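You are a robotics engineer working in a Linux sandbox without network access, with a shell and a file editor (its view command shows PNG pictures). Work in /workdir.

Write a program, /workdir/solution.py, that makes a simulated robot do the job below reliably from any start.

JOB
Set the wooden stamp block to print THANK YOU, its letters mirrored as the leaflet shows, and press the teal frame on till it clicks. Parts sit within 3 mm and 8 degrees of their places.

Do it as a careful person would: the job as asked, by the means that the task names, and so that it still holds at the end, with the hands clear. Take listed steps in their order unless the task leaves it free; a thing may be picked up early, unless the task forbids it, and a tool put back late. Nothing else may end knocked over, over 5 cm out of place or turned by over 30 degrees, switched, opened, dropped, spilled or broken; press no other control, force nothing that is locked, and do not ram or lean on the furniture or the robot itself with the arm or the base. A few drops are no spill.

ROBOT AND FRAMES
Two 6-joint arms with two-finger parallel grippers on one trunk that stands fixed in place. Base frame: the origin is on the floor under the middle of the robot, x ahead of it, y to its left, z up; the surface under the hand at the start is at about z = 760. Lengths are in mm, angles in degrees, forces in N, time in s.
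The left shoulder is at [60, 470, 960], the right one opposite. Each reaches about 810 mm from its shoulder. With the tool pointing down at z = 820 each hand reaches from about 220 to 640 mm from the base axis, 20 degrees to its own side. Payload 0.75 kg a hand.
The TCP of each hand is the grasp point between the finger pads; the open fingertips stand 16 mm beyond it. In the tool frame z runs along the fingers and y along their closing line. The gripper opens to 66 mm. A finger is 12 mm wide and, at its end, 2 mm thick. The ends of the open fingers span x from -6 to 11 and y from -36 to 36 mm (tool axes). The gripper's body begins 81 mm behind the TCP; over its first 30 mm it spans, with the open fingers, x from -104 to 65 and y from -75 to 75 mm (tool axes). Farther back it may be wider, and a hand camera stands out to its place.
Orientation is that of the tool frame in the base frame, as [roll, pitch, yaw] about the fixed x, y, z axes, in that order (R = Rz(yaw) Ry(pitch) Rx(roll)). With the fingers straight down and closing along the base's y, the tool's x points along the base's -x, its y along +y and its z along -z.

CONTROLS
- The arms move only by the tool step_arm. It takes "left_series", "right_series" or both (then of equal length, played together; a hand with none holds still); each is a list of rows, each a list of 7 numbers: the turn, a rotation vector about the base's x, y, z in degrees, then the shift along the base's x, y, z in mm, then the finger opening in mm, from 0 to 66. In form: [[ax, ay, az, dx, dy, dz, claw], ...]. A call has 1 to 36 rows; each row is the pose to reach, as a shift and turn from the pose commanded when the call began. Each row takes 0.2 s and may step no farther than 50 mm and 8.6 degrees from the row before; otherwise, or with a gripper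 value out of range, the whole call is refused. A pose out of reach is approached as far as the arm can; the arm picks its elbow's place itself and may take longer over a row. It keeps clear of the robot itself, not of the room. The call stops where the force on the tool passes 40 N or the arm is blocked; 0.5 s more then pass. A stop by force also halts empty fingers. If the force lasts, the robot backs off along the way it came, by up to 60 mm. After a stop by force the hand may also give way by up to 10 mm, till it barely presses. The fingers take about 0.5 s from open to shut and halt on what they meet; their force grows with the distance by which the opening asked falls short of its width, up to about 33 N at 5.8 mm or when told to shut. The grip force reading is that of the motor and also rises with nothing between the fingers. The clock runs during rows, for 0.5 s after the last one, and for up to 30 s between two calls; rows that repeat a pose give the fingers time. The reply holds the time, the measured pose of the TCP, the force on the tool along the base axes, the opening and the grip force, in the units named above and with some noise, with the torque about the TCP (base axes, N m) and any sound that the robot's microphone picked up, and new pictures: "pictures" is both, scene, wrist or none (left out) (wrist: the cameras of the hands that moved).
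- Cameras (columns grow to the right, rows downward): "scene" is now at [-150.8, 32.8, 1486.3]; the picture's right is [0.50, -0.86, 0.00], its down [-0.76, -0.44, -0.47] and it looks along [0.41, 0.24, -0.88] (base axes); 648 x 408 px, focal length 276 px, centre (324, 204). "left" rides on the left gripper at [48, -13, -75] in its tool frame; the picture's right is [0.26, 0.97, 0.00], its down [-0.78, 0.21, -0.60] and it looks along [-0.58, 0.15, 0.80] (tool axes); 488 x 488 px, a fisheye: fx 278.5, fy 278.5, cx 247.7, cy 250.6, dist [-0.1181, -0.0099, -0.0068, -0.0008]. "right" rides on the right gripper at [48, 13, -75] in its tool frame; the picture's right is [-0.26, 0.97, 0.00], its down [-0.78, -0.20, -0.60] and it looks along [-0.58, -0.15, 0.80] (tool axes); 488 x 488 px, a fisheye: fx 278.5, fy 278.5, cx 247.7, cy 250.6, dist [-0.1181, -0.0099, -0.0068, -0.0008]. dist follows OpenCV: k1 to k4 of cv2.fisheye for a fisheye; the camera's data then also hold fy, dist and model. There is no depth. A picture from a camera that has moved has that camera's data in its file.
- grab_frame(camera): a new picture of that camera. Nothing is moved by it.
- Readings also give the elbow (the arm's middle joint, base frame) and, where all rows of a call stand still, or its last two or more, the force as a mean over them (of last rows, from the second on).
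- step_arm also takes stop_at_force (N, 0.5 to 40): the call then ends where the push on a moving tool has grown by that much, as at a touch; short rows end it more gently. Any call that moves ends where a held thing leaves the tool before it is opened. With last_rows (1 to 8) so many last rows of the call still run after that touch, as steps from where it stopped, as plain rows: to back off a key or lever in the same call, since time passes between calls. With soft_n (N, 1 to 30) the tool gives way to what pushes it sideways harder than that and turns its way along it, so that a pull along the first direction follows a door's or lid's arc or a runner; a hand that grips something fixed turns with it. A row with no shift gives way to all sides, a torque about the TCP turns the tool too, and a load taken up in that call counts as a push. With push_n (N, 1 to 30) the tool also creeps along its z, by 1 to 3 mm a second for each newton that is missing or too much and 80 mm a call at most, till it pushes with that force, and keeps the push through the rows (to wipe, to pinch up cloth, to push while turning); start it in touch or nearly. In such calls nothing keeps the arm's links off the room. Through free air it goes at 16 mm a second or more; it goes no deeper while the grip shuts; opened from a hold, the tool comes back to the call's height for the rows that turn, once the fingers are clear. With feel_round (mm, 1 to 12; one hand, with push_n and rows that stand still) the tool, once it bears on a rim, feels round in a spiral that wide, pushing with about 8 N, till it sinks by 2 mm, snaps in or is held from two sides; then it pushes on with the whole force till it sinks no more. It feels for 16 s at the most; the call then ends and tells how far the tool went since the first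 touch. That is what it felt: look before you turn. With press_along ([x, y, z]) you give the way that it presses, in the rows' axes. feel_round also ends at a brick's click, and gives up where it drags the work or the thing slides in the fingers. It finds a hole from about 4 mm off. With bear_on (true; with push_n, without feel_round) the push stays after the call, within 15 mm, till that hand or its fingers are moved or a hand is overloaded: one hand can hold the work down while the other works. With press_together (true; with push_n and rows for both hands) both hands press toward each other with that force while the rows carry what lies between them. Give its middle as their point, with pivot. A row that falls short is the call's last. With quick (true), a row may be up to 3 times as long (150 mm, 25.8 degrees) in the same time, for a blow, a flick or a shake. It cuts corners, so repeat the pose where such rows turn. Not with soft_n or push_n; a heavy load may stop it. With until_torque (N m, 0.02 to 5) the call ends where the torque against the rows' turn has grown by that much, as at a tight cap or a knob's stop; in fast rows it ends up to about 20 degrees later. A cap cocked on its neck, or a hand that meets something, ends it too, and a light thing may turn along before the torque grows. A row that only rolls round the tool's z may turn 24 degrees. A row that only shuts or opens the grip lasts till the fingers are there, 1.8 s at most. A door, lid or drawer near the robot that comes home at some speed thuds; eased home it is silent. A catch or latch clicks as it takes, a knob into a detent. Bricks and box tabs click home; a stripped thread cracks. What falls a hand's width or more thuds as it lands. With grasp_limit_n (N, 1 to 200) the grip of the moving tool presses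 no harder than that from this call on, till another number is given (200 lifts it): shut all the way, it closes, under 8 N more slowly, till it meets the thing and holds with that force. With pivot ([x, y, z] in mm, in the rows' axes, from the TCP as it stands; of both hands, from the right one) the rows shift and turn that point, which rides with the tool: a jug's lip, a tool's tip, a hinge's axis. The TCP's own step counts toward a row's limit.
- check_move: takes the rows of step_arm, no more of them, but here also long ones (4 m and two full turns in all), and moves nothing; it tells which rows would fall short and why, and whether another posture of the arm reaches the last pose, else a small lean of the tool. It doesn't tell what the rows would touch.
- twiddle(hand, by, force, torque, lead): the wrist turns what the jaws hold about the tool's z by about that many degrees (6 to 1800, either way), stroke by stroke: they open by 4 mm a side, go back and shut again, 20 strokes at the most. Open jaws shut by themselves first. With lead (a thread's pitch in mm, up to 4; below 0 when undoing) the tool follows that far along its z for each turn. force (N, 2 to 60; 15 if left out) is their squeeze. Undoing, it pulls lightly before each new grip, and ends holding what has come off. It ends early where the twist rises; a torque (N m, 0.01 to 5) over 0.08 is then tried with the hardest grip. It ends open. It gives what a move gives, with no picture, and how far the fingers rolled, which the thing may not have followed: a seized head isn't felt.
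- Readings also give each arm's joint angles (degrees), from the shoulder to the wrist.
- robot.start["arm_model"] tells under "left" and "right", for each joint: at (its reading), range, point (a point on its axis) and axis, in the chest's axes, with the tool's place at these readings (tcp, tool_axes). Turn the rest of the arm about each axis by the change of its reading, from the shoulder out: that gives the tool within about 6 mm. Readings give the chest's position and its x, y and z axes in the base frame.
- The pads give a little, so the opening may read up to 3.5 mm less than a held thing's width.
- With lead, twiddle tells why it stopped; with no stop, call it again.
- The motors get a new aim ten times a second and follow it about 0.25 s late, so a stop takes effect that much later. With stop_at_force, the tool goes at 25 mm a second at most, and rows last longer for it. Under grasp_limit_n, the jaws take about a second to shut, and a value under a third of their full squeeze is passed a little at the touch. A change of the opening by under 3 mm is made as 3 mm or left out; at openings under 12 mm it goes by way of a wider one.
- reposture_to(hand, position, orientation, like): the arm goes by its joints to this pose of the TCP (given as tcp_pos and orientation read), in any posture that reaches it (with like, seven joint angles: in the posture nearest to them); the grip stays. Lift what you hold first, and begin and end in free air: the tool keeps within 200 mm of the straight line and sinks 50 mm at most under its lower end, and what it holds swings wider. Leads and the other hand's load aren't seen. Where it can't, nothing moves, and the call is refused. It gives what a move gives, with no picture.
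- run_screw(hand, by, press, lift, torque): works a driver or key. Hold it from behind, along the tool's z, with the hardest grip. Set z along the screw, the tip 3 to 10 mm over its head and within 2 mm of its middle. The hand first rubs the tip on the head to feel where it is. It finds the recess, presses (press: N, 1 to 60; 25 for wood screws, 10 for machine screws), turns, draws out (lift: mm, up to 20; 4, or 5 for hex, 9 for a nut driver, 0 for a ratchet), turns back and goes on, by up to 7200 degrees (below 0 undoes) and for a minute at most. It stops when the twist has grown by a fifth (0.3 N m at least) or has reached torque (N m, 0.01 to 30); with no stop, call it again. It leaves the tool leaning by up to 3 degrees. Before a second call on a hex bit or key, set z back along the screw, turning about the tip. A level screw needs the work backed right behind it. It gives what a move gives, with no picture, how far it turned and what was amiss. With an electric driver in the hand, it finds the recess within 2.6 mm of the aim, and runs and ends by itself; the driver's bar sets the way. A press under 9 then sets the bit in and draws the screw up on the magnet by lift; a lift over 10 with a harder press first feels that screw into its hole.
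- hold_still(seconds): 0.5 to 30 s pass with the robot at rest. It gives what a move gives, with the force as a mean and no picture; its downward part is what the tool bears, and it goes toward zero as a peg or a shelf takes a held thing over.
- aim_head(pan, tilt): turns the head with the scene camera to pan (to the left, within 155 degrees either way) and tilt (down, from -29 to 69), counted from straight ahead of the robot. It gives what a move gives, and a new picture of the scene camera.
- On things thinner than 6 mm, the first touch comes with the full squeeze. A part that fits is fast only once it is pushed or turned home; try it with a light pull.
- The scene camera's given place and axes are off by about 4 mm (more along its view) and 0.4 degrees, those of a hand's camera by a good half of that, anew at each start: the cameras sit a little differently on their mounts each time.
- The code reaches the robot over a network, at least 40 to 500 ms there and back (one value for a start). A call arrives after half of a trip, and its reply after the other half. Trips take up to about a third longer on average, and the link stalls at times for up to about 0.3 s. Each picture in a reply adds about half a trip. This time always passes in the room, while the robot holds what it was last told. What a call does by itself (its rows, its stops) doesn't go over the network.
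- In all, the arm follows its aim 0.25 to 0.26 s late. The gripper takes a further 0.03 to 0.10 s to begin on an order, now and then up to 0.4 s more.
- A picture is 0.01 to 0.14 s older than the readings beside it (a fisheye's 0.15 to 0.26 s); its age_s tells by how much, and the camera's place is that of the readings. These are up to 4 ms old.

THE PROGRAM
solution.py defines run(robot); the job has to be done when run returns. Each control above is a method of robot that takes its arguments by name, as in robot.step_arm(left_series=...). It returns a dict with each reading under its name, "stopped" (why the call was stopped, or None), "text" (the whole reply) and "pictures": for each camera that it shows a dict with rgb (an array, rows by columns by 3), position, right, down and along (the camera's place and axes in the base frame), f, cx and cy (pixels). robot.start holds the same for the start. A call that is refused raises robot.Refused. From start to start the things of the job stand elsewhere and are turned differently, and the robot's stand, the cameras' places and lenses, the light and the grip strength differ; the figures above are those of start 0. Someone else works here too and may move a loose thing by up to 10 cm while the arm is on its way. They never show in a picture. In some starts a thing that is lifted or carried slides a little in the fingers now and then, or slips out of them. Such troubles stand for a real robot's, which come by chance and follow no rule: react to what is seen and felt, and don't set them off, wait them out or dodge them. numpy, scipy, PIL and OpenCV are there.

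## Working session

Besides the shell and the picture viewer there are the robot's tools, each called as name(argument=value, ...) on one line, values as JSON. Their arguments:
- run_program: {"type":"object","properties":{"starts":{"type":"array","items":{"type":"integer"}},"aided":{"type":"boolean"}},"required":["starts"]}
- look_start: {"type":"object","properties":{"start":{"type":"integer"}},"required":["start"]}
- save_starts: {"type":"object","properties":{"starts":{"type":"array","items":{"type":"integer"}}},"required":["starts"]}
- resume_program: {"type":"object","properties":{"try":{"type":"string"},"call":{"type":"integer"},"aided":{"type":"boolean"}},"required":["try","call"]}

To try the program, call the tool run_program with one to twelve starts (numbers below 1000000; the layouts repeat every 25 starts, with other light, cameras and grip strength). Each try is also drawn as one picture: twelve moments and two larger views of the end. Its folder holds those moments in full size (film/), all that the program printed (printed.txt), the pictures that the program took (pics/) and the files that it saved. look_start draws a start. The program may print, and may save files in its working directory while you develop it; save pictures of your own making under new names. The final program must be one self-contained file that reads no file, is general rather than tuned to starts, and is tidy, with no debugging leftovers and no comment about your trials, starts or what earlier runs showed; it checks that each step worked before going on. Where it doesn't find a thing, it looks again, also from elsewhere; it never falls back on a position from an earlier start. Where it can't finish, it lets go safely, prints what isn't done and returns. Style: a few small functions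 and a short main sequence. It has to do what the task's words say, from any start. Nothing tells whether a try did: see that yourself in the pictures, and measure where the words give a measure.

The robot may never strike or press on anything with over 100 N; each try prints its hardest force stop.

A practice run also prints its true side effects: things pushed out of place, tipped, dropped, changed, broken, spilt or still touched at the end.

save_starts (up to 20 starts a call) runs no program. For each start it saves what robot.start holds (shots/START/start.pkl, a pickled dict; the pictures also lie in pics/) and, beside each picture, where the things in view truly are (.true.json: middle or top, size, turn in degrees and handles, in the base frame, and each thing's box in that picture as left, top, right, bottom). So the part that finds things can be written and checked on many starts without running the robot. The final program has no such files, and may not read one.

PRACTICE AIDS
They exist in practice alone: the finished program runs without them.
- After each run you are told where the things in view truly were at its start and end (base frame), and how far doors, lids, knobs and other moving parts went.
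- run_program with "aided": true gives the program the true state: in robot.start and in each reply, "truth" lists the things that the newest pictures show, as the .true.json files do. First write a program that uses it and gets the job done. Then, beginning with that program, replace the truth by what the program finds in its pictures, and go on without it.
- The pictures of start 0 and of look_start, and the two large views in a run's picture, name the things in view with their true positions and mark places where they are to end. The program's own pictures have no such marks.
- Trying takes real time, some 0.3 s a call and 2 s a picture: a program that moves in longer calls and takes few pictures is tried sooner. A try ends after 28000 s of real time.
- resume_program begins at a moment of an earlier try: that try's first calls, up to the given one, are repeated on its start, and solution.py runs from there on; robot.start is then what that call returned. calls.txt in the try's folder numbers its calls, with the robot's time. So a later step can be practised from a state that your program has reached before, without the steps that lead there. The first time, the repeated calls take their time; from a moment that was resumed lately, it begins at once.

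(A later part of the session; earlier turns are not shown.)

```bash
cd /workdir; cat src/e_hand.py src/g_job.py
```

```text
# ---------------------------------------------------------------- the hands

class Trouble(Exception):
    """A step did not work."""


JOINTS = [0, 1, 3, 4, 5, 6]
DOWN = pose(turn=(0, 180, 0))
TIP = np.array([3.8, 0, 16])
SLACK = np.array([0.03, 0.05, 0.08, 0.2, 0.12, 0.2])


class Hand:
    """One arm: its kinematics, its friction, its camera.

    A joint trails its command by a lag that depends on the way it turns. The
    lags are learnt on the way and added to every command.
    """

    def __init__(self, robot, side):
        start, model = robot.start, robot.start["arm_model"][side]
        chest = pose_of_axes(start["chest position"], start["chest axes"])
        self.robot, self.side = robot, side
        self.zero, self.limits = np.array(model["at"])[JOINTS], np.array(model["range"])[JOINTS]
        self.pivots = put(chest, model["point"])[JOINTS]
        self.axes = unit(np.array(model["axis"])[JOINTS] @ chest[:3, :3].T)
        self.tool = chest @ pose_of_axes(model["tcp"], model["tool_axes"])
        self.skew = np.eye(3)
        self.claw, self.load, self.held, self.sounds = 66.0, None, None, ""
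        self.read(start)
        upright = flat(*self.pose[:3, 3], yaw_of(self.pose @ DOWN)) @ DOWN
        self.command = self.solve(upright if tilt_of(self.pose @ DOWN) < 2 else self.pose, self.joints)
        self.lag = np.array([[-1], [1]]) * [0.16, 1.1, 0.25, 0.12, 0.2, 0.12]
        view = View(start["pictures"][side])
        fingers, share = fit(view, self.pose, finger_edges(self.opening), (2.5, 2.5, 2.5, 0.1, 0.1, 0.1))
        self.mount = inv(fingers if share > 0.45 else self.pose) @ view.camera

    def chain(self, joints):
        """The tool's pose and its change per degree of each joint."""
        T, axes, pivots = np.eye(4), [], []
        for axis, pivot, angle in zip(self.axes, self.pivots, joints - self.zero):
            axes.append(T[:3, :3] @ axis)
            pivots.append(put(T, pivot))
            link = pose(turn=axis * angle)
            link[:3, 3] = pivot - link[:3, :3] @ pivot
            T = T @ link
        T = T @ self.tool
        return T, np.vstack([np.radians(np.cross(axes, T[:3, 3] - pivots)).T, np.transpose(axes)])

    def solve(self, target, joints):
        joints = np.array(joints, float)
        for _ in range(30):
            T, jacobian = self.chain(joints)
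            step = np.linalg.lstsq(jacobian, np.r_[target[:3, 3] - T[:3, 3], turn_of(target @ inv(T))], rcond=None)[0]
            joints += step * min(1, 20 / (abs(step).max() + 1e-9))
            if abs(step).max() < 1e-3:
                return joints
        return None

    def joints_for(self, target):
        """The joint angles for a pose, or None where it is out of easy reach."""
        target = target.copy()
        target[:3, :3] = self.skew.T @ target[:3, :3]
        joints = self.solve(target, self.joints)
        if joints is None:
            return None
        joints[5] = wrap(joints[5])
        inside = (joints > self.limits[:, 0] + 4) & (joints < self.limits[:, 1] - 4)
        return joints if inside.all() else None

    def read(self, reply):
        side = self.side
        self.pose = pose(reply[side + "_tcp_pos"])
        self.pose[:3, :3] = Rotation.from_euler("xyz", reply[side + "_orientation"], degrees=True).as_matrix()
        joints = np.array(reply[side + "_joint angles"])[JOINTS]
        finer = self.solve(self.pose, joints)
        self.joints = joints if finer is None else finer
        self.pose[:3, :3] = self.skew @ self.pose[:3, :3]
        self.opening, self.force = reply[side + "_opening"], reply[side + "_wrist_force"][2]
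        self.reply = reply
        self.sounds += str(reply.get("heard") or "")

    def step(self, rows, **how):
        try:
            self.read(self.robot.step_arm(**{self.side + "_series": rows}, **how))
        except self.robot.Refused as refusal:
            raise Trouble(f"a move was refused: {refusal}") from None

    def play(self, commands):
        """Send joint commands as rows; a stop leaves the command where the arm is."""
        for first in range(0, len(commands), 36):
            start = self.chain(self.command)[0]
            poses = [self.chain(q)[0] for q in commands[first:first + 36]]
            rows = [[*map(float, turn_of(T @ inv(start))), *map(float, T[:3, 3] - start[:3, 3]), float(self.claw)]
                    for T in poses]
            self.step(rows)
            self.command = commands[first:first + 36][-1].copy()
            if self.reply["stopped"] or "out of reach" in self.reply["text"]:
                self.command = self.joints + self.lag.mean(0)
                raise Trouble(f"the {self.side} arm was stopped: {self.reply['stopped'] or 'out of reach'}")

    def follow(self, path, learn):
        """Lead the joints along a path, each command ahead by its joint's lag."""
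        way, turned, commands = np.zeros(6), self.joints, []
        lag = self.command - self.joints
        for joints in path:
            moved = (abs(joints - turned) > SLACK) | ((joints - turned) * way > 0)
            way, turned = np.where(moved, np.sign(joints - turned), way), np.where(moved, joints, turned)
            lag = np.where(way > 0, self.lag[1], np.where(way < 0, self.lag[0], lag))
            commands.append(joints + lag)
        self.play(commands + commands[-1:])
        if learn:
            side = (way > 0).astype(int)
            change = (self.command - self.joints - self.lag[side, range(6)]) * abs(way)
            self.lag[side, range(6)] += 0.5 * change
            self.lag[1 - side, range(6)] += np.array([0.4, 0.2, 0.5, 0.5, 0.5, 0.5]) * change

    def move(self, *targets, speed=22, learn=True):
        """Go in straight lines through these poses."""
        path, joints, start = [], self.joints, self.pose[:3, 3]
        for target in targets:
            goal = self.joints_for(target)
            if goal is None:
                raise Trouble(f"a place is out of the {self.side} arm's reach")
            shift, turn = target[:3, 3] - start, goal - joints
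            rows = math.ceil(1.3 * max(norm(shift) / speed, abs(turn[[0, 3, 4, 5]]).sum() / 5, 0.1))
            for share in np.arange(1, rows) / rows:
                share -= 0.3 * math.sin(2 * math.pi * share) / (2 * math.pi)
                guess = joints + turn * share
                T = self.chain(guess)[0]
                T[:3, 3] = start + shift * share
                between = self.solve(T, guess)
                path.append(guess if between is None else between)
            path.append(goal)
            joints, start = goal, target[:3, 3]
        self.follow(path, learn)

    def settle(self, target, near, speed=22):
        """Move, and correct till the fingertips read within near of their place."""
        for _ in range(4):
            self.move(target, speed=speed)
            if norm((put(target, TIP) - put(self.pose, TIP)) * (1, 1, 0.6)) < near:
                return

    def touch_down(self, farthest):
        """Lower the tool in short steps till something holds it up."""
        for _ in range(math.ceil(farthest / 4)):
            height = self.pose[2, 3]
            self.move(pose(-4 * UP) @ self.pose, speed=2, learn=False)
            if self.pose[2, 3] > height - 1.5:
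                return

    def push(self, force, **how):
        """Press along the tool with a force, from where it stands in touch."""
        ahead = self.command - self.joints
        self.step([[0, 0, 0, 0, 0, 0, self.claw]] * 15, push_n=force, **how)
        self.command = self.joints + (self.lag.mean(0) if self.reply["stopped"] else ahead)

    def grip(self, opening):
        self.claw = opening
        self.play([self.command] * 4)

    def look(self):
        view = View(self.robot.grab_frame(camera=self.side)["pictures"][self.side])
        view.camera = self.pose @ self.mount
        return view

    def parts(self):
        return [put(self.pose, part) for part in hand_parts(self.opening)]

    def level(self, lying, trust=1.0):
        """Correct the read lean of the tool by a thing that lies flat; gives the thing's new pose."""
        centre = self.pose[:3, 3]
        turn = pose(centre, np.degrees(np.cross(lying[:3, 2], UP)) * trust) @ pose(-centre)
        self.skew, self.pose = turn[:3, :3] @ self.skew, turn @ self.pose
        return turn @ lying


# ---------------------------------------------------------------- the bench

# The pockets in the leaflet's order, in the block's frame.
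POCKETS = {"T": (42, 26), "H": (21, 26), "A": (0, 26), "N": (-21, 26), "K": (-42, 26),
           "Y": (21, -26), "O": (0, -26), "U": (-21, -26)}
SEATS = {name: pose((x, y, -POCKET_DEPTH)) for name, (x, y) in POCKETS.items()}
SYMMETRY = {"H": 180, "N": 180, "O": 90}
# Outline, colour, size, and the heights at which the top may lie.
SLABS = {"block": (BLOCK, is_wood, (118, 88), [BLOCK_HEIGHT]), "frame": (FRAME, is_teal, (125, 95), [FRAME_HEIGHT, 28, 45])}
PARKING = {"left": (330, 290, 890), "right": (330, -290, 890)}
ROUGH, NEAR, FINE = (6, 6, 5, 2.5, 2.5, 3), (3, 3, 3, 1.5, 1.5, 1.5), (1.2, 1.2, 1.2, 0.7, 0.7, 0.8)


class Bench:
    """The two hands, where each thing was last seen, and which letters are set."""

    def __init__(self, robot):
        self.left, self.right = Hand(robot, "left"), Hand(robot, "right")
        self.at, self.seated, self.frame_rest = {}, {}, None
        scene, middle = View(robot.start["pictures"]["scene"]), np.array([430, 100, TABLE])
        for name, (_, test, size, heights) in {**SLABS, "tray": (None, is_green, (220, 130), [6])}.items():
            for place in slabs(scene, middle + heights[0] * UP, 400, test, size)[:1]:
                self.at[name] = nearest_turn(place, -45, 180)

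    def seat(self, name):
        return self.at["block"] @ SEATS[name]

    def loose(self):
        return [name for name in POCKETS if name not in self.seated]

    def frame_on_block(self):
        return "frame" in self.at and norm((self.at["frame"] - self.at["block"])[:2, 3]) < 85

    def latched(self):
        sounds = self.left.sounds if self.frame_rest is not None else ""
        return max(sounds.rfind("snap"), sounds.rfind("click")) > sounds.rfind("pop")

    def use(self, hand):
        """Get the other hand out of this one's way."""
        park(self.left if hand is self.right else self.right)
        return hand


def raised(T, height):
    return pose(height * UP) @ T


def nearest_turn(T, yaw, period):
    """T turned by a multiple of period, to come nearest to yaw."""
    return T @ flat(0, 0, 0, round(wrap(yaw - yaw_of(T)) / period) * period)


def grip_on(height, turn=0, lean=0):
    """The tool's pose on a thing, with the fingertips this high over its origin."""
    return flat(0, 0, height, turn) @ pose(turn=(0, lean, 0)) @ DOWN @ pose(-TIP)


LETTER_GRIP, RIB_GRIP, RIB_OPENING = grip_on(13.5), grip_on(2.5), 14


def easy(hand, T):
    """Whether the hand gets to a pose and 45 mm over it with room to spare."""
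    joints = [hand.joints_for(raised(T, height)) for height in (0, 45)]
    return all(q is not None and q[1] < 61 and q[2] > 38 and abs(q[5]) < 160 for q in joints)


def travel(hand, target, near=4):
    """Go to a pose by way of a height that clears all things."""
    lacking = TABLE + {None: 70, "frame": 84}.get(hand.load, 76) - hand.pose[2, 3]
    if norm(target[:2, 3] - hand.pose[:2, 3]) > 15 and lacking > 0:
        hand.move(raised(hand.pose, lacking + 8))
    hand.settle(target, near)


def park(hand):
    if norm(hand.pose[:3, 3] - PARKING[hand.side]) > 30:
        travel(hand, flat(*PARKING[hand.side], np.clip(yaw_of(hand.pose @ DOWN), -100, 100)) @ DOWN, 20)


# ---------------------------------------------------------------- looking

def lookouts(bench, names, hands):
    """Bring a hand over the last places of these things, then all over the bench."""
    places = [bench.at[name][:2, 3] for name in names if name in bench.at]
    grid = [np.array([x, y]) for x in (320, 480) for y in range(-260, 461, 120)]
    for place in places + sorted(grid, key=lambda p: norm(p - (places + grid)[0]))[:9]:
        hand = min(hands, key=lambda h: norm(place - h.pivots[1, :2]))
        out = place - hand.pivots[1, :2]
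        travel(bench.use(hand), flat(*place - unit(out) * max(0, norm(out) - 500), 905) @ DOWN, 15)
        if not hand.load and hand.claw < 66:
            hand.grip(66)
        yield hand, place


def without_frame(view):
    teal = np.float32(is_teal(*cv2.GaussianBlur(view.rgb, (0, 0), 1).transpose(2, 0, 1)))
    view.hidden = np.maximum(view.hidden, cv2.dilate(teal, np.ones((5, 5))))
    return view


def clear_view(hand, view=None):
    """The hand's picture, but for its fingers and what they hold."""
    view = (view or hand.look()).behind(hand.parts())
    if hand.load == "frame":
        return without_frame(view)
    return view.behind([put(hand.pose @ hand.held, box(9, 9, 0, LETTER_HEIGHT))]) if hand.load else view


def fit_slab(bench, view, name, guess, spread):
    edges = SLABS[name][0]
    if name == "block" and bench.seated:
        shade = view.behind([put(guess @ seat, box(9, 9, 5, LETTER_HEIGHT)) for seat in bench.seated.values()], 2)
        free = view.sample(shade.hidden - view.hidden, view.pixels(put(guess, edges[:, 0]))[None])[0] < 0.5
        edges = np.array([*edges[free], *[(put(seat, point), *rest) for letter, seat in bench.seated.items()
                                          for point, *rest in RELIEF[letter][::2]]])
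    return fit(view, guess, edges, spread)


def sight_slab(bench, view, name, spread):
    """Find the block or the frame in the left hand's view, near its last place or else by its colour."""
    _, test, size, heights = SLABS[name]
    last = bench.at.get(name, flat(*view.camera[:2, 3], TABLE + heights[0], -45))
    place, share = fit_slab(bench, view, name, last, spread)
    for height in heights:
        for guess in slabs(view, np.r_[last[:2, 3], TABLE + height], 220, test, size) if share < 0.62 else []:
            guess = nearest_turn(guess, yaw_of(last) if name == "block" and bench.seated else -45, 180)
            place, share = max((place, share), fit_slab(bench, view, name, guess, ROUGH), key=lambda f: f[1])
    note(name, share=share, T=place)
    if share > 0.52:
        bench.at[name] = place
        if name == "block" or not bench.frame_on_block():
            bench.at[name] = bench.left.level(place)
            view.camera = bench.left.pose @ bench.left.mount
    return share > 0.52


def search_slab(bench, name):
    for hand, _ in lookouts(bench, [name], [bench.left]):
        if sight_slab(bench, clear_view(hand), name, ROUGH):
            return
    raise Trouble(f"the {name} is nowhere to be seen")


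def sight_letters(bench, hand, around, half):
    """Note the poses of the loose letters that stand near a place; gives their names."""
    view, found = clear_view(hand), {}
    eye = view.camera[:3, 3]
    for mark in red_marks(view, np.r_[around[:2], TABLE + 26], half):
< truncated lines 328-333 >
... 0, yaw) for yaw in (range(0, 180, 15) if name == "O" else [0])]
            fits = [fit(view, g, LETTERS[name], (2, 2, 4, 2.5, 2.5, 4)) for g in guesses]
            found[name] = score, *max(fits, key=lambda f: f[1])
    for name, (score, letter, share) in found.items():
        note("letter", name=name, score=score, share=share, T=letter)
        if name in SYMMETRY:
            letter = nearest_turn(letter, yaw_of(bench.at.get(name, bench.at.get("tray", letter))), SYMMETRY[name])
        if share > 0.55 and norm(letter[:3, 3] - eye) < 170 and len(found) == 1:
            letter = hand.level(letter, 0.5)
        bench.at[name] = flat(*put(letter, (0, 0, 16)) - 16 * UP, yaw_of(letter))
    return list(found)


def search_letter(bench, name):
    for hand, place in lookouts(bench, [name, "tray"], [bench.left, bench.right]):
        if name in sight_letters(bench, hand, place, 150):
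            return
    raise Trouble(f"the letter {name} is nowhere to be seen")


def sight_load(hand):
    """Measure how the held thing sits in the fingers; gives the view round it."""
    view, edges = hand.look(), FRAME if hand.load == "frame" else HELD_LETTERS[hand.load]
    between = view.behind(hand.parts()[::2], 0)
    place, share = fit(between, hand.pose @ hand.held, edges, (1.5, 1, 1.5, 1.5, 2.5, 1.5))
    if share < 0.55:
        place, share = max((place, share), fit(between, place, edges, (4, 1, 4, 2, 8, 3)), key=lambda f: f[1])
    note("held", name=hand.load, share=share, T=place, held=inv(hand.pose) @ place)
    if share < 0.4:
        raise Trouble(f"{hand.load} has slid in the fingers")
    hand.held = inv(hand.pose) @ place
    return clear_view(hand, view)


def sight_under(bench, view, frame, spread):
    """Find the block through the frame's windows; gives the frame's pose on the block."""
    last = bench.at["block"]
    block, share = fit_slab(bench, view, "block", last, spread)
    note("block", share=share, T=block)
    note("through", share=share, T=inv(last) @ block)
    if share < 0.4:
        raise Trouble("the block does not show through the frame")
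    bench.at["block"] = block
    note("end", T=inv(block) @ frame, force=bench.left.force)
    return inv(block) @ frame


def sight_laid_frame(bench):
    """The pose on the block of the frame that lies loose on it."""
    hand, last = bench.left, bench.at["frame"]
    view = hand.look()
    between = view.behind(hand.parts()[::2], 0)
    guesses = [flat(*last[:2, 3], bench.at["block"][2, 3] + height, yaw_of(last)) for height in (19, 12, 5)]
    rough, _ = max((fit(between, guess, FRAME, (2, 2, 3, 4, 3.5, 1.5)) for guess in guesses), key=lambda f: f[1])
    frame, share = fit(between, rough, FRAME, (1, 1, 1, 1.5, 1.5, 1))
    note("frame", share=share, T=frame)
    if share < 0.4:
        raise Trouble("the frame does not lie on the block")
    bench.at["frame"] = frame
    return sight_under(bench, without_frame(clear_view(hand, view)), frame, NEAR)


def confirm_seated(bench, view, name):
    """Check that a letter stands in its pocket; one that does not counts as loose again."""
    letter, share = fit(view, bench.seat(name), np.array(RELIEF[name]), (0.7, 0.7, 0.5, 1, 1, 2))
    note("seated", name=name, T=inv(bench.seat(name)) @ letter, share=share)
    foot = put(inv(bench.at["block"]) @ letter, LETTER_HEIGHT * UP) - LETTER_HEIGHT * UP
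    if share < 0.5 or norm(foot - SEATS[name][:3, 3]) > 2:
        del bench.seated[name]
        bench.at[name] = bench.seat(name)
        raise Trouble(f"{name} does not sit in its pocket")
    bench.seated[name] = pose((*foot[:2], -POCKET_DEPTH))


# ---------------------------------------------------------------- handling

def approach(bench, hand, name, grip, opening):
    """Bring the open fingers round a thing, looking again on the way down."""
    travel(bench.use(hand), raised(bench.at[name] @ grip, 45))
    hand.grip(opening)
    for height, near in ((18, 2.5), (0, 1.5)):
        last = bench.at[name]
        if name in SLABS:
            seen = sight_slab(bench, clear_view(hand), name, ROUGH)
        else:
            seen = name in sight_letters(bench, hand, last[:2, 3], 32)
        if not seen:
            (search_slab if name in SLABS else search_letter)(bench, name)
        if not seen or norm(bench.at[name][:2, 3] - last[:2, 3]) > height + 6:
            raise Trouble(f"{name} was not where it had been")
        hand.settle(raised(bench.at[name] @ grip, height), near, speed=8)


def pick(bench, hand, name, grip):
    """Lift a standing letter or the frame."""
    approach(bench, hand, name, grip, RIB_OPENING if name == "frame" else 34)
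    hand.grip(0)
    if not (2 < hand.opening < 7 if name == "frame" else 11 < hand.opening < 17):
        raise Trouble(f"{name} is not in the fingers")
    hand.load, hand.held = name, inv(hand.pose) @ bench.at[name]
    hand.move(raised(hand.pose, 50), speed=12)


def release(bench, hand, opening=28):
    """Open the fingers and go up."""
    if hand.load:
        place = hand.pose @ hand.held
        bench.at[hand.load], hand.load = flat(*place[:3, 3], yaw_of(place)), None
    hand.grip(opening)
    hand.settle(raised(hand.pose, 34), 8, speed=8)


def put_down(bench, hand, spot):
    travel(hand, raised(spot @ inv(hand.held), 58), 8)
    hand.settle(raised(spot @ inv(hand.held), 7), 3, speed=12)
    hand.touch_down(24)
    release(bench, hand, hand.opening + 12)


def room(bench, points, but):
    """How far these points are from the things on the bench, but for one."""
    sizes = {"block": (59, 44), "frame": (63, 48), "tray": (110, 65)}
    return min(norm(np.maximum(abs(put(inv(place), points)[..., :2]) - sizes.get(name, 9), 0), axis=-1).min()
               for name, place in bench.at.items() if name != but and name not in bench.seated)


def free_spot(bench, hand):
    """A clear place on the table from which the left hand can take the held letter."""
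    spots = [flat(x, y, TABLE, yaw_of(hand.pose @ hand.held) + turn) for turn in (0, 45, -45, 90, -90, 135, -135, 180)
             for x in (315, 280, 350) for y in (-10, 25, -45, 60, 200)]
    for spot in sorted(spots, key=lambda spot: -min(room(bench, spot[:3, 3], hand.load), 50) // 10):
        if easy(hand, spot @ inv(hand.held)) and easy(bench.left, spot @ LETTER_GRIP):
            return spot
    raise Trouble(f"there is no place for {hand.load}")


def draw_block_near(bench):
    """Slide the block into the left hand's reach, held by the wall of an empty corner pocket."""
    hand, block = bench.use(bench.left), bench.at["block"]
    corners = [(x, y) for x in (-1, 1) for y in (-1, 1) if (42 * x, 26 * y) not in map(POCKETS.get, bench.seated)]
    grips = [pose(wall) @ grip_on(-4, turn + flip, lean) for lean in (0, 8, -8, 16, -16, 24, -24) for flip in (0, 180)
             for x, y in corners for wall, turn in (((42 * x, 39.7 * y, 0), 0), ((55.2 * x, 26 * y, 0), 90))]
    grip = next((grip for grip in grips if easy(hand, block @ grip)), None)
    pockets, outline = put(block, [seat[:3, 3] for seat in SEATS.values()]), put(block, BLOCK[:, 0])
    shifts = [np.array([x, y, 0]) for x in range(0, -151, -10) for y in range(-20, 111, 10)]
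    shifts = [shift for shift in shifts if norm((pockets + shift - hand.pivots[1])[:, :2], axis=1).max() < 566]
    if grip is None or not shifts:
        raise Trouble("the block is out of reach")
    shift = min(shifts, key=lambda shift: norm(shift) - 5 * min(room(bench, outline + shift, "block"), 20))
    approach(bench, hand, "block", grip, 20)
    hand.grip(0)
    hand.move(pose(shift + 2 * UP) @ hand.pose, speed=5, learn=False)
    bench.at["block"] = pose(shift) @ bench.at["block"]
    release(bench, hand)
    search_slab(bench, "block")


def ferry(bench, name):
    """Bring a letter to where the left hand reaches it upright."""
    for lean, hand, turn, side in product(range(0, 31, 6), (bench.right, bench.left), (0, 90, -90, 180), (1, -1)):
        grip = grip_on(10, turn, lean * side)
        if easy(hand, bench.at[name] @ grip):
            pick(bench, hand, name, grip)
            return put_down(bench, hand, free_spot(bench, hand))
    raise Trouble(f"{name} is out of reach")


def hover(bench, place, near, spread):
    """Hold the load at a place in the block's frame, and measure both anew."""
    hand = bench.left
    for _ in range(3):
        last = bench.at["block"]
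        travel(hand, last @ place @ inv(hand.held), near)
        if not sight_slab(bench, sight_load(hand), "block", spread):
            search_slab(bench, "block")
        if norm(bench.at["block"][:3, 3] - last[:3, 3]) < 4 * spread[0]:
            return
        if spread is FINE:
            break
    raise Trouble("the block does not stay in its place")


def insert(bench, name):
    """Lower the held letter into its pocket; where it lands on the rim, feel for the pocket."""
    hand = bench.left

    def over(height):
        return bench.seat(name) @ pose(height * UP) @ inv(hand.held)

    def height():
        note("end", T=inv(bench.seat(name)) @ hand.pose @ hand.held, force=hand.force)
        return (inv(bench.seat(name)) @ hand.pose @ hand.held)[2, 3]

    hover(bench, raised(SEATS[name], 42), 4, ROUGH)
    hand.settle(over(28), 2, speed=8)
    for _ in range(3):
        hover(bench, raised(SEATS[name], 17), 2, FINE)
        hand.move(over(14), speed=4)
        hand.move(over(1), speed=1.8, learn=False)
        if height() > 3.5:
            hand.push(6, feel_round=3)
        if sight_slab(bench, sight_load(hand), "block", NEAR) and height() < 3.8:
            return release(bench, hand)
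    raise Trouble(f"{name} does not go into its pocket")


# ---------------------------------------------------------------- the job

def set_letter(bench, name):
    if not all(easy(bench.left, bench.seat(letter) @ LETTER_GRIP) for letter in bench.loose()):
        draw_block_near(bench)
    if name not in bench.at:
        search_letter(bench, name)
    if not easy(bench.left, bench.at[name] @ LETTER_GRIP):
        ferry(bench, name)
    pick(bench, bench.left, name, LETTER_GRIP)
    insert(bench, name)
    bench.seated[name] = SEATS[name]
    view = clear_view(bench.left)
    if sight_slab(bench, view, "block", NEAR):
        confirm_seated(bench, view, name)


def check_letters(bench):
    hand = bench.left
    travel(bench.use(hand), bench.at["block"] @ pose((25, 0, 0)) @ grip_on(60))
    hand.grip(66)
    last, view = bench.at["block"], clear_view(hand)
    if not sight_slab(bench, view, "block", ROUGH):
        search_slab(bench, "block")
    if norm((bench.at["block"] - last)[:3, 3]) > 20:
        raise Trouble("the block was not where it had been")
    for name in POCKETS:
        confirm_seated(bench, view, name)


def fetch_frame(bench):
    hand = bench.left
    travel(hand, bench.at["block"] @ grip_on(38), 3)
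    sight_slab(bench, clear_view(hand), "block", NEAR)
    if "frame" not in bench.at:
        search_slab(bench, "frame")
    pick(bench, hand, "frame", RIB_GRIP)
    bench.frame_rest, hand.sounds = bench.at["frame"], ""
    travel(hand, raised(bench.at["block"], 48) @ inv(hand.held))


def lay_frame(bench):
    """Line the held frame up lengthwise, just over the letters, and let go of it."""
    hand, middle = bench.left, (bench.seated["T"] + bench.seated["K"])[0, 3] / 2

    def over(height):
        return bench.at["block"] @ pose((middle, 0, height)) @ inv(hand.held)

    hand.settle(over(36), 1.5, speed=4)
    sight_under(bench, sight_load(hand), hand.pose @ hand.held, NEAR)
    for play in np.arange(0.35, 1, 0.05):
        hand.move(over(30), speed=3)
        hand.move(over(23), speed=1.5)
        offset = sight_under(bench, sight_load(hand), hand.pose @ hand.held, NEAR)
        if abs(offset[0, 3] - middle) < play and abs(offset[1, 3]) < 1 + play and abs(yaw_of(offset)) < play:
            break
    bench.at["frame"], hand.load = hand.pose @ hand.held, None
    hand.grip(RIB_OPENING)


def round_rib(bench, shift=0):
    """The pose with the fingers round the rib of the laid frame, shifted across the block."""
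    return flat(*put(bench.at["frame"], 5 * UP), yaw_of(bench.at["block"])) @ pose((0, shift, 0)) @ grip_on(0)


def jog_frame(bench):
    """Nudge the laid frame to and fro; tells whether it has sunk over the letters by its own weight."""
    hand = bench.left
    for _ in range(5):
        offset = sight_laid_frame(bench)
        if put(offset, box(50, 34, 0, 0))[:, 2].max() < 6.5:
            return True
        if abs(turn_of(offset)[1]) > 7:
            break
        reach = math.copysign(hand.opening / 2, offset[1, 3])
        shifts = 0, -offset[1, 3] - reach, -offset[1, 3] + reach, 0
        hand.move(*[round_rib(bench, shift) for shift in shifts], speed=2.5, learn=False)
    return False


def press_frame(bench):
    hand = bench.left
    hand.settle(round_rib(bench), 1.5, speed=3)
    hand.grip(0)
    if not 2 < hand.opening < 7:
        raise Trouble("the frame's rib is not in the fingers")
    for force in (10, 17, 24, 30):
        if not bench.latched():
            hand.push(force)
    hand.push(3)
    release(bench, hand, RIB_OPENING)
    if not bench.latched():
        raise Trouble("the frame has not clicked home")


def fit_frame(bench):
    fetch_frame(bench)
    for _ in range(6):
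        lay_frame(bench)
        if jog_frame(bench):
            return press_frame(bench)
        pick(bench, bench.left, "frame", RIB_GRIP)
    raise Trouble("the frame does not go over the letters")


def let_go(bench):
    """Leave both hands empty and up."""
    for hand in (bench.left, bench.right):
        if hand.load and hand.opening > (2 if hand.load == "frame" else 9):
            put_down(bench, hand, bench.frame_rest if hand.load == "frame" else free_spot(bench, hand))
        elif hand.claw == 0:
            release(bench, hand, hand.opening + 10)


def next_step(bench):
    """Do what the state of the work calls for; a frame left loose on the block comes off first."""
    let_go(bench)
    if bench.frame_rest is not None and bench.frame_on_block():
        pick(bench, bench.left, "frame", RIB_GRIP)
    elif bench.loose():
        if not bench.seated:
            search_slab(bench, "block")
        set_letter(bench, bench.loose()[0])
    else:
        check_letters(bench)
        fit_frame(bench)


def withdraw(bench):
    let_go(bench)
    park(bench.left)


def works(step, bench):
    try:
        step(bench)
    except Trouble as trouble:
        note("trouble", text=str(trouble))
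        print(f"Mishap: {trouble}.")
        return False
    return True


def run(robot):
    bench, mishaps = Bench(robot), 0
    while not bench.latched() and mishaps < 20:
        mishaps += not works(next_step, bench)
    any(works(withdraw, bench) for _ in range(3))
    if bench.loose():
        print("Not done: these letters are not set:", *bench.loose())
    print("The frame has clicked home." if bench.latched() else "Not done: the frame is not pressed on.")
```

```bash
cd /workdir; cat src/c_model.py src/d_fit.py src/f_find.py; sed -n 142,162p src/g_job.py; cat dev/log.py dev/show.py
```

```text
# ---------------------------------------------------------------- shapes

TABLE = 760.0
BLOCK_HEIGHT, POCKET_DEPTH, LETTER_HEIGHT, FRAME_HEIGHT = 24.0, 6.0, 24.0, 9.5
# How a colour changes from outside an outline to inside it; ANY is any change.
WOOD, BRIGHT, DARK, RED, TEAL, ANY = ((0.8, 0, -0.8), (0.5, 0.5, 0), (-0.33, -0.33, -0.33),
                                      (0.9, -1.4, 0.5), (-1.5, 1, 0.5), (0, 0, 0))


def rectangle(half_x, half_y, x=0, y=0):
    return np.array([(-1, -1), (1, -1), (1, 1), (-1, 1)]) * (half_x, half_y) + (x, y)


def arc(half_x, half_y, start, end, y=0):
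    angle = np.radians(np.linspace(start, end, 1 + abs(end - start) // 20))
    return [(half_x * math.cos(a), y + half_y * math.sin(a)) for a in angle]


def box(half_x, half_y, low, high):
    return np.array([(x, y, z) for x, y in rectangle(half_x, half_y) for z in (low, high)], float)


def edge(start, end, face_a, face_b, tint, gap):
    """Points along an edge, each with its two faces' normals and its tint."""
    start, end = np.array(start, float), np.array(end, float)
    count = max(1, int(norm(end - start) / gap) - 1)
    return [(start + (end - start) * (k + 1) / (count + 1), face_a, face_b, tint) for k in range(count)]


def rim(polygon, z, tint, gap, facing=UP):
    """The edges between a level face and its walls; a hole runs clockwise."""
    corners = np.array([(x, y, z) for x, y in polygon], float)
    return [point for a, b in zip(corners, np.roll(corners, -1, 0))
            for point in edge(a, b, facing, unit(np.cross(b - a, UP)), tint, gap)]


def uprights(half_x, half_y, low, high, tint, gap):
    return [point for x, y in rectangle(half_x, half_y)
            for point in edge((x, y, low), (x, y, high), (np.sign(x), 0, 0), (0, np.sign(y), 0), tint, gap)]


def mirrored(half):
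    return half + [(-x, y) for x, y in half[::-1] if x]


# The raised letters as seen from above, that is mirrored.
GLYPHS = {
    "T": [mirrored([(1.2, -6.9), (1.2, 4.45), (5.7, 4.45), (5.7, 6.8)])],
    "H": [mirrored([(3, -0.9), (3, -6.9), (5.8, -6.9), (5.8, 6.8), (3, 6.8), (3, 1.4)])],
    "A": [mirrored([(2.3, -3.5), (3.6, -6.9), (6.3, -6.9), (1.35, 6.8)]), [(-1.7, -1.15), (0, 4.6), (1.7, -1.15)]],
    "N": [[(-5.8, -6.9), (-2.8, -6.9), (3.35, 3.75), (3.35, -6.9), (5.8, -6.9), (5.8, 6.8), (2.8, 6.8),
           (-3.35, -3.85), (-3.35, 6.8), (-5.8, 6.8)]],
    "K": [[(6.2, -6.9), (6.2, 6.8), (3.6, 6.8), (3.6, 0.2), (-2.5, 6.8), (-5.85, 6.8), (0.1, 0.9), (-6.3, -6.9),
           (-3.2, -6.9), (1.7, -0.8), (3.6, -2), (3.6, -6.9)]],
    "Y": [mirrored([(1.3, -6.9), (1.3, -1.35), (6.2, 6.8), (3.45, 6.8), (0, 0.8)])],
    "O": [arc(6.6, 6.9, 0, 340), arc(3.7, 4.6, 340, 0)],
    "U": [arc(5.85, 5.4, 180, 360, -1.6) + [(5.85, 6.8), (3.15, 6.8)] + arc(3.15, 3.1, 360, 180, -1.6)
          + [(-3.15, 6.8), (-5.85, 6.8)]],
}
FOOT = rim(rectangle(9, 9), 0, ANY, 1, -UP) + uprights(9, 9, 0, 3.5, ANY, 0.8)
BODY = uprights(7.1, 7.8, 10, 22, ANY, 2) + rim(rectangle(7.1, 7.8), 22, ANY, 2)
RELIEF = {name: [(point, top, unit(wall - 0.2 * UP), tint) for part in parts
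                 for point, top, wall, tint in rim(part, LETTER_HEIGHT, RED, 0.8)]
          for name, parts in GLYPHS.items()}
LETTERS = {name: np.array(FOOT + BODY + relief) for name, relief in RELIEF.items()}
HELD_LETTERS = {name: np.array(FOOT + relief) for name, relief in RELIEF.items()}
# The block and the frame have their origins in the middle of their top faces.
BLOCK = np.array(rim(rectangle(59, 44), -1.3, WOOD, 3) + rim(rectangle(59, 44), -BLOCK_HEIGHT, WOOD, 6, -UP)
                 + uprights(59, 44, -BLOCK_HEIGHT, 0, WOOD, 4)
                 + [point for x in range(-42, 43, 21) for y in (-26, 26)
                    for point in rim(rectangle(9.5, 9.5, x, y)[::-1], -0.3, BRIGHT, 2.4)])
FRAME = np.array(rim(rectangle(62.5, 47.5), -0.6, TEAL, 3) + rim(rectangle(62.5, 47.5), -9, TEAL, 3, -UP)
                 + [point for y in (-26, 26) for z, facing in ((0, UP), (-1, -UP))
                    for point in rim(rectangle(49.9, 8.4, 0, y)[::-1], z, TEAL, 3, facing)])


def finger(side, opening):
    """Corners of a wedge finger in the tool frame: inner and outer, at the tip and 46 mm back."""
    return np.array([(x, side * (opening / 2 + y), z) for x, y, z in (
        (8.8, 0, 16), (-1, 0, 16), (8.8, 1.7, 16), (-1, 1.7, 16),
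        (17.7, 2.4, -30), (-13.8, 2.4, -30), (17.7, 22.2, -30), (-13.8, 22.2, -30))])


def finger_edges(opening):
    edges = []
    for side in (-1, 1):
        c = finger(side, opening)
        inner, outer = unit(np.array((0, -side, -0.05))), unit(np.array((0, side, 0.45)))
        front, back = unit(np.array((1, 0, 0.19))), unit(np.array((-1, 0, 0.28)))
        edges += (edge(c[0], c[1], inner, UP, DARK, 1) + edge(c[1], (c[1] + c[5]) / 2, inner, back, DARK, 2)
                  + edge(c[2], (c[2] + c[6]) / 2, front, outer, DARK, 2))
    return np.array(edges)


def hand_parts(opening):
    """Convex pieces of the gripper that its own camera sees."""
    parts = []
    for side in (-1, 1):
        knuckle = [(x, side * (opening / 2 + y), z) for y in (4.5, 32)
                   for x, z in ((18, -30), (28, -36), (36, -52), (30, -72), (-20, -72), (-14, -30))]
        parts += [finger(side, opening), knuckle]
    return parts


# ---------------------------------------------------------------- pictures

class View:
    """A picture with its camera, and a mask of what stands in the way."""

    def __init__(self, picture):
        self.lens = picture
        rgb = np.asarray(picture["rgb"], np.float32)
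        pale = rgb.min(2) * (rgb.max(2) < 250)
        white = np.median(rgb[pale >= np.percentile(pale, 90)], axis=0) + 1
        self.rgb = rgb * np.clip(white.mean() / white, 0.75, 1.33)
        self.camera = pose_of_axes(picture["position"], [picture[k] for k in ("right", "down", "along")])
        self.hidden = np.zeros(self.rgb.shape[:2], np.float32)

    def pixels(self, points):
        lens, p = self.lens, put(inv(self.camera), points)
        side = norm(p[..., :2], axis=-1) + 1e-9
        angle = np.minimum(np.arctan2(side, p[..., 2]), 1.35)
        if "dist" in lens:
            radius = angle * (1 + sum(k * angle ** (2 * i + 2) for i, k in enumerate(lens["dist"])))
        else:
            radius = np.tan(angle)
        scale = lens["f"], lens.get("fy", lens["f"])
        return p[..., :2] * (radius / side)[..., None] * scale + (lens["cx"], lens["cy"])

    def sample(self, image, uv, outside=0):
        return cv2.remap(image, uv.astype(np.float32), None, cv2.INTER_LINEAR,
                         borderValue=(outside,) * 3)

    def plan(self, centre, half, step):
        """The level plane through centre as seen from above: colours, what is seen, places."""
        ticks = np.arange(-half, half + step / 2, step)
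        places = np.dstack([*np.meshgrid(ticks, ticks), np.zeros((len(ticks),) * 2)]) + centre
        uv = self.pixels(places)
        colours = self.sample(self.rgb, uv)
        return colours, (self.sample(self.hidden, uv, 1) < 0.5) & (colours.max(2) > 8), places

    def behind(self, bodies, margin=3):
        """This view with convex bodies, each given by its corners, standing in the way."""
        mask, share = np.zeros(self.hidden.shape, np.uint8), np.linspace(0, 1, 7)[:, None, None, None]
        for corners in bodies:
            uv = self.pixels(corners[:, None] * share + corners[None] * (1 - share)).reshape(-1, 2)
            cv2.fillConvexPoly(mask, cv2.convexHull(np.int32(uv.round())), 1)
        view = copy.copy(self)
        view.hidden = np.maximum(self.hidden, cv2.dilate(mask, np.ones((2 * margin + 1,) * 2)))
        return view


def edge_peaks(view, uv, normal, tint, reach):
    """Offsets and strengths of the clearest edges across each outline point."""
    steps = np.arange(-reach - 3, reach + 3.1, 0.5)
    line = uv[:, None] + steps[:, None] * normal[:, None]
    along = (normal[:, ::-1] * (1, -1))[:, None]
    colours = sum(view.sample(view.rgb, line + k * along) for k in (-1.2, 0, 1.2)) / 3
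    slope = -2 * gaussian_filter1d(colours, 1.6, axis=1, order=1)
    slope = np.where(tint.any(1)[:, None], np.einsum("nsc,nc->ns", slope, tint), norm(slope, axis=2) / 2)
    contrast = slope / (gaussian_filter1d(colours.max(2), 4, axis=1) + 25)
    a, b, c = slope[:, :-2], slope[:, 1:-1], slope[:, 2:]
    peak = (b > a) & (b >= c) & (abs(steps[1:-1]) <= reach) & (view.sample(view.hidden, line, 1)[:, 1:-1] < 0.5)
    offset = steps[1:-1] + 0.25 * (a - c) / np.where(peak, a - 2 * b + c, -1)
    contrast = np.where(peak, np.maximum(contrast[:, 1:-1], 0), 0)
    best = np.argsort(-contrast, axis=1)[:, :4]
    contrast = np.take_along_axis(contrast, best, 1)
    return np.take_along_axis(offset, best, 1), contrast ** 2 / (contrast ** 2 + 0.045 ** 2)


def seen_outline(view, T, edges):
    """The model's visible outline: pixels, outward normals, tints, pixels per unit of pose."""
    point, face_a, face_b, tint = edges.transpose(1, 0, 2)
    sight = unit(put(inv(T), view.camera[:3, 3]) - point)
    cos_a, cos_b = (face_a * sight).sum(1), (face_b * sight).sum(1)
    uv = view.pixels(put(T, point))
    keep = (np.minimum(cos_a, cos_b) < 0.04) & (np.maximum(cos_a, cos_b) > 0.15)
    keep &= view.sample(view.hidden, uv[None], 1)[0] < 0.5
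    flow = np.stack([view.pixels(put(T, point + step)) - uv for step in np.eye(3) * 0.1], 2) * 10
    normal = unit(np.einsum("nij,nj->ni", flow, np.cross(face_a, face_b)))[:, ::-1] * (1, -1)
    gain = np.einsum("ni,nij->nj", normal, flow)
    sign = np.sign((gain * np.where((cos_a < cos_b)[:, None], face_a, face_b)).sum(1))[:, None]
    gain = np.hstack([gain, np.radians(np.cross(point, gain))]) * sign
    return uv[keep], (normal * sign)[keep], tint[keep], gain[keep]


def fit(view, T, edges, spread):
    """Lay a model on the picture's edges, near T; spread is T's doubt (3 shifts, 3 turns).

    Gives the pose and the share of the outline that found an edge.
    """
    spread, total, share = np.array(spread, float), np.zeros(6), 0.0
    guesses = np.random.default_rng(0).normal(size=(120, 6)) * spread
    guesses[0] = 0
    for width, count in ((1, 120), (0.4, 40), (0.1, 1)):
        uv, normal, tint, gain = seen_outline(view, T, edges)
        if len(uv) < 12:
            return T, 0.0
        doubt = float(np.median(norm(gain * spread, axis=1))) * width
        offset, strength = edge_peaks(view, uv, normal, tint, int(min(30, 4 + 2.5 * doubt)))
        step = guesses[:count] * width
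        for radius in np.geomspace(max(1.2, min(5, 0.7 * doubt)), 0.8, 7):
            miss = offset - (step @ gain.T)[..., None]
            vote = strength * np.exp(-0.5 * (miss / radius) ** 2)
            weight = vote.max(2) / radius ** 2
            miss = (vote * miss).sum(2) / (vote.sum(2) + 1e-9)
            lhs = (weight[:, None] * gain.T) @ gain + np.diag(spread ** -2)
            rhs = (weight * miss) @ gain - (total + step) / spread ** 2
            step = step + np.linalg.solve(lhs, rhs[..., None])[..., 0]
        best = np.argmax(vote.max(2).sum(1) - 0.5 * (((total + step) / spread) ** 2).sum(1))
        T, total, share = T @ pose(step[best, :3], step[best, 3:]), total + step[best], vote[best].max(1).mean()
    return T, float(share)


# ---------------------------------------------------------------- finding things

def is_wood(r, g, b):
    return (r > 1.55 * b + 6) & (r > 1.15 * g) & (g > 1.12 * b)


def is_teal(r, g, b):
    return (g > 1.3 * r + 5) & (b > 0.9 * g) & (b < 1.3 * g)


def is_green(r, g, b):
    return (g > 1.15 * r + 2) & (b < 1.02 * g) & (g < 130)


def redness(colours):
    return colours @ (1, -1.6, 0.6) / (colours[..., 0] + 30)


def slabs(view, centre, half, test, size):
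    """Likely poses of a rectangle of one colour at the height of centre, the best first."""
    colours, seen, places = view.plan(centre, half, 3)
    votes = np.float32(np.where(test(*colours.transpose(2, 0, 1)), 1, -1) * seen)
    reach = int(norm(size) / 6) + 8
    x, y = np.mgrid[-reach:reach + 1, -reach:reach + 1][::-1] * 3.0
    scores, yaws = [], np.arange(0, 180, 5)
    for cos, sin in zip(np.cos(np.radians(yaws)), np.sin(np.radians(yaws))):
        outside = np.maximum(abs(x * cos + y * sin) - size[0] / 2, abs(y * cos - x * sin) - size[1] / 2)
        inside, ring = outside < 0, (outside > 0) & (outside < 20)
        kernel = np.float32(inside / inside.sum() - 0.5 * ring / ring.sum())
        scores.append(cv2.filter2D(votes, -1, kernel, borderType=cv2.BORDER_CONSTANT))
    score, found = np.max(scores, 0), []
    while score.max() > 0.45 and len(found) < 3:
        at = np.unravel_index(score.argmax(), score.shape)
        found.append(flat(*places[at], yaws[np.argmax(np.array(scores)[:, at[0], at[1]])]))
        score[norm(places - places[at], axis=2) < 50] = 0
    return found


def centred(patches):
    patches = np.reshape(patches, (len(patches), -1))
    return unit(patches - patches.mean(1, keepdims=True))


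def glyph_patch(parts, yaw):
    image = np.zeros((115, 115), np.float32)
    polygons = [put(flat(0, 0, 0, yaw), [(x, y, 0) for x, y in part])[:, :2] for part in parts]
    cv2.fillPoly(image, [np.int32((p * 5 + 57).round()) for p in polygons], 1)
    return cv2.GaussianBlur(image, (0, 0), 3)[2::5, 2::5]


GLYPH_YAWS = np.arange(0, 360, 10)
GLYPH_PATCHES = centred([glyph_patch(parts, yaw) for parts in GLYPHS.values() for yaw in GLYPH_YAWS])


def read_glyph(view, spot):
    """For each letter, how well it matches the red mark at spot, and its pose if it is that letter."""
    grid = np.dstack([*np.meshgrid(*[np.arange(-11, 12.0)] * 2), np.zeros((23, 23))])
    trials = [(spot + (x, y, 0), scale) for x in np.linspace(-2.4, 2.4, 7) for y in np.linspace(-2.4, 2.4, 7)
              for scale in (0.88, 1, 1.13)]
    uv = view.pixels(np.vstack([place + grid * scale for place, scale in trials]))
    patches = np.maximum(redness(view.sample(view.rgb, uv)), 0).reshape(len(trials), -1)
    match = (centred(patches) @ GLYPH_PATCHES.T).reshape(len(trials), len(GLYPHS), -1)
    readings = {}
    for name, scores in zip(GLYPHS, match.transpose(1, 0, 2)):
        trial, yaw = np.unravel_index(scores.argmax(), scores.shape)
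        readings[name] = scores.max(), flat(*trials[trial][0] - LETTER_HEIGHT * UP, GLYPH_YAWS[yaw])
    return readings


def red_marks(view, centre, half):
    """Middles of the red marks of about a glyph's size, taken to lie at the height of centre."""
    colours, seen, places = view.plan(centre, half, 1)
    red = cv2.GaussianBlur(np.float32(redness(colours)), (0, 0), 0.8) * seen
    count, labels, stats, _ = cv2.connectedComponentsWithStats(
        cv2.morphologyEx(np.uint8(red > 0.17), cv2.MORPH_CLOSE, np.ones((3, 3))))
    marks = []
    for label in range(1, count):
        if stats[label, 4] >= 12 and stats[label, 2:4].max() < 28:
            points = np.float32(places[labels == label][:, :2])
            marks.append(np.r_[cv2.minEnclosingCircle(points)[0], centre[2]])
    return marks

    raise Trouble(f"the {name} is nowhere to be seen")


def sight_letters(bench, hand, around, half):
    """Note the poses of the loose letters that stand near a place; gives their names."""
    view, found = clear_view(hand), {}
    eye = view.camera[:3, 3]
    for mark in red_marks(view, np.r_[around[:2], TABLE + 26], half):
        higher = mark + (eye - mark) * 19 / (eye - mark)[2]
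        if "block" in bench.at and (abs(put(inv(bench.at["block"]), higher)[:2]) < (62, 47)).all():
            mark = higher
        name, (score, guess) = max(read_glyph(view, mark).items(), key=lambda item: item[1][0])
        if score > found.get(name, (0.78,))[0] and name not in bench.seated:
            guesses = [guess @ flat(0, 0, 0, yaw) for yaw in (range(0, 180, 15) if name == "O" else [0])]
            fits = [fit(view, g, LETTERS[name], (2, 2, 4, 2.5, 2.5, 4)) for g in guesses]
            found[name] = score, *max(fits, key=lambda f: f[1])
    for name, (score, letter, share) in found.items():
        note("letter", name=name, score=score, share=share, T=letter)
        if name in SYMMETRY:
            letter = nearest_turn(letter, yaw_of(bench.at.get(name, bench.at.get("tray", letter))), SYMMETRY[name])
        if share > 0.55 and norm(letter[:3, 3] - eye) < 170 and len(found) == 1:

# ---- development logging
import pickle, time, traceback
LOG = []; CALLS = [0]
def note(kind, **data):
    LOG.append(dict(kind=kind, call=CALLS[0], **{k: (v.copy() if isinstance(v, np.ndarray) else v) for k, v in data.items()}))
class Spy:
    def __init__(s, robot): s._r = robot; s.start = robot.start; s.Refused = robot.Refused
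    def __getattr__(s, k):
        def call(**kw):
            CALLS[0] += 1; rep = getattr(s._r, k)(**kw)
            extra = [l for l in rep['text'].split('\n') if not l.startswith(('clock', 'left', 'right', 'chest', 'head'))] if k != 'grab_frame' else []
            note('call', name=k, extra=extra, truth=rep.get('truth'), rep={a: b for a, b in rep.items() if a not in ('pictures', 'text', 'truth')})
            return rep
        return call
_look = Hand.look
def look(self):
    v = _look(self); note('look', side=self.side, pose=self.pose, mount=self.mount, opening=self.opening, grey=float(v.lens['rgb'][::7, ::7].mean())); return v
Hand.look = look
_follow = Hand.follow
def follow(self, path, learn):
    q0 = self.joints.copy(); _follow(self, path, learn)
    note('follow', side=self.side, q0=q0, goal=path[-1], c=self.command, q=self.joints, n=len(path), lag=self.lag, learn=learn, miss=put(self.chain(self.joints)[0],TIP)-put(self.chain(path[-1])[0],TIP))
Hand.follow = follow
_run = run
def run(robot):
    try: _run(Spy(robot))
    except Exception: print(traceback.format_exc()[-700:])
    finally: pickle.dump(LOG, open('log.pkl', 'wb')); print('cpu', round(time.process_time()))
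import sys; sys.path.insert(0,'/workdir/dev')
from lib import *
np.set_printoptions(precision=1, suppress=True, linewidth=200,formatter={'float':lambda x:f'{x:5.1f}'})
def loadlog(run): return pickle.load(open(glob.glob(f'/workdir/runs/{run}')[0]+'/log.pkl','rb'))
def views(run):
    L=loadlog(run); out=[]; files=sorted(f for f in glob.glob(f"/workdir/runs/{run}/pics/*.png") if '/000_' not in f and 'scene' not in f)
    files.sort(key=lambda f:int(os.path.basename(f).split('_')[0]))
    for e in L:
        if e['kind']=='look':
            e['file']=files[len(out)] if len(out)<len(files) else None; e['fits']=[]; out.append(e)
        elif out and 'T' in e: out[-1]['fits'].append(e)
    return out
def getview(e):
    v=View(loadpic(e['file'])); v.camera=e['pose']@e['mount']; return v
if __name__=='__main__':
    kinds=sys.argv[2].split(','); lo,hi=(int(sys.argv[3]),int(sys.argv[4])) if len(sys.argv)>3 else (0,1e9)
    for e in loadlog(sys.argv[1]):
        if not lo<=e['call']<=hi: continue
        k=e['kind']
        if k=='call':
            if e['extra'] and 'extra' in kinds: print(e['call'],e['extra'])
            continue
        if k not in kinds: continue
        if k=='follow': print(e['call'],e['side'],e['n'],'miss',e['miss'],'dq',e['goal']-e['q0']); continue
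        print(e['call'],k,' '.join(f'{a}={six(b) if np.shape(b)==(4,4) and a!="held" else six(DOWN@b) if a=="held" else round(b,2) if isinstance(b,float) else b}' for a,b in e.items() if a not in('kind','call')))
```

```bash
cd /workdir; ls runs | tail -12; ls runs/026_start109; cat runs/026_start109/printed.txt; echo; cat runs/026_start110/printed.txt; echo; cat runs/026_start112/printed.txt
```

```text
022_start23
023_start23
024_start23
025_start23
026_start108
026_start109
026_start110
026_start111
026_start112
026_start113
026_start114
026_start116
calls.txt
film
film.png
log.pkl
pics
printed.txt
solution.py
Mishap: H was not where it had been.
Mishap: a place is out of the left arm's reach.
Mishap: Y was not where it had been.
The frame has clicked home.
cpu 13

Mishap: a place is out of the left arm's reach.
The frame has clicked home.
cpu 12

Mishap: N does not sit in its pocket.
Mishap: the left arm was stopped: stopped in row 6 (left hand): the held thing left the tool; the commanded pose is now the measured one.
The frame has clicked home.
cpu 17
```

```bash
cd /workdir; for r in 109 110 113 112 116; do echo == $r; python3 dev/show.py 026_start$r trouble; done
```

```text
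== 109
90 trouble text=H was not where it had been
135 trouble text=a place is out of the left arm's reach
277 trouble text=Y was not where it had been
== 110
125 trouble text=a place is out of the left arm's reach
== 113
120 trouble text=a place is out of the left arm's reach
== 112
216 trouble text=N does not sit in its pocket
426 trouble text=the left arm was stopped: stopped in row 6 (left hand): the held thing left the tool; the commanded pose is now the measured one
== 116
187 trouble text=N was not where it had been
```

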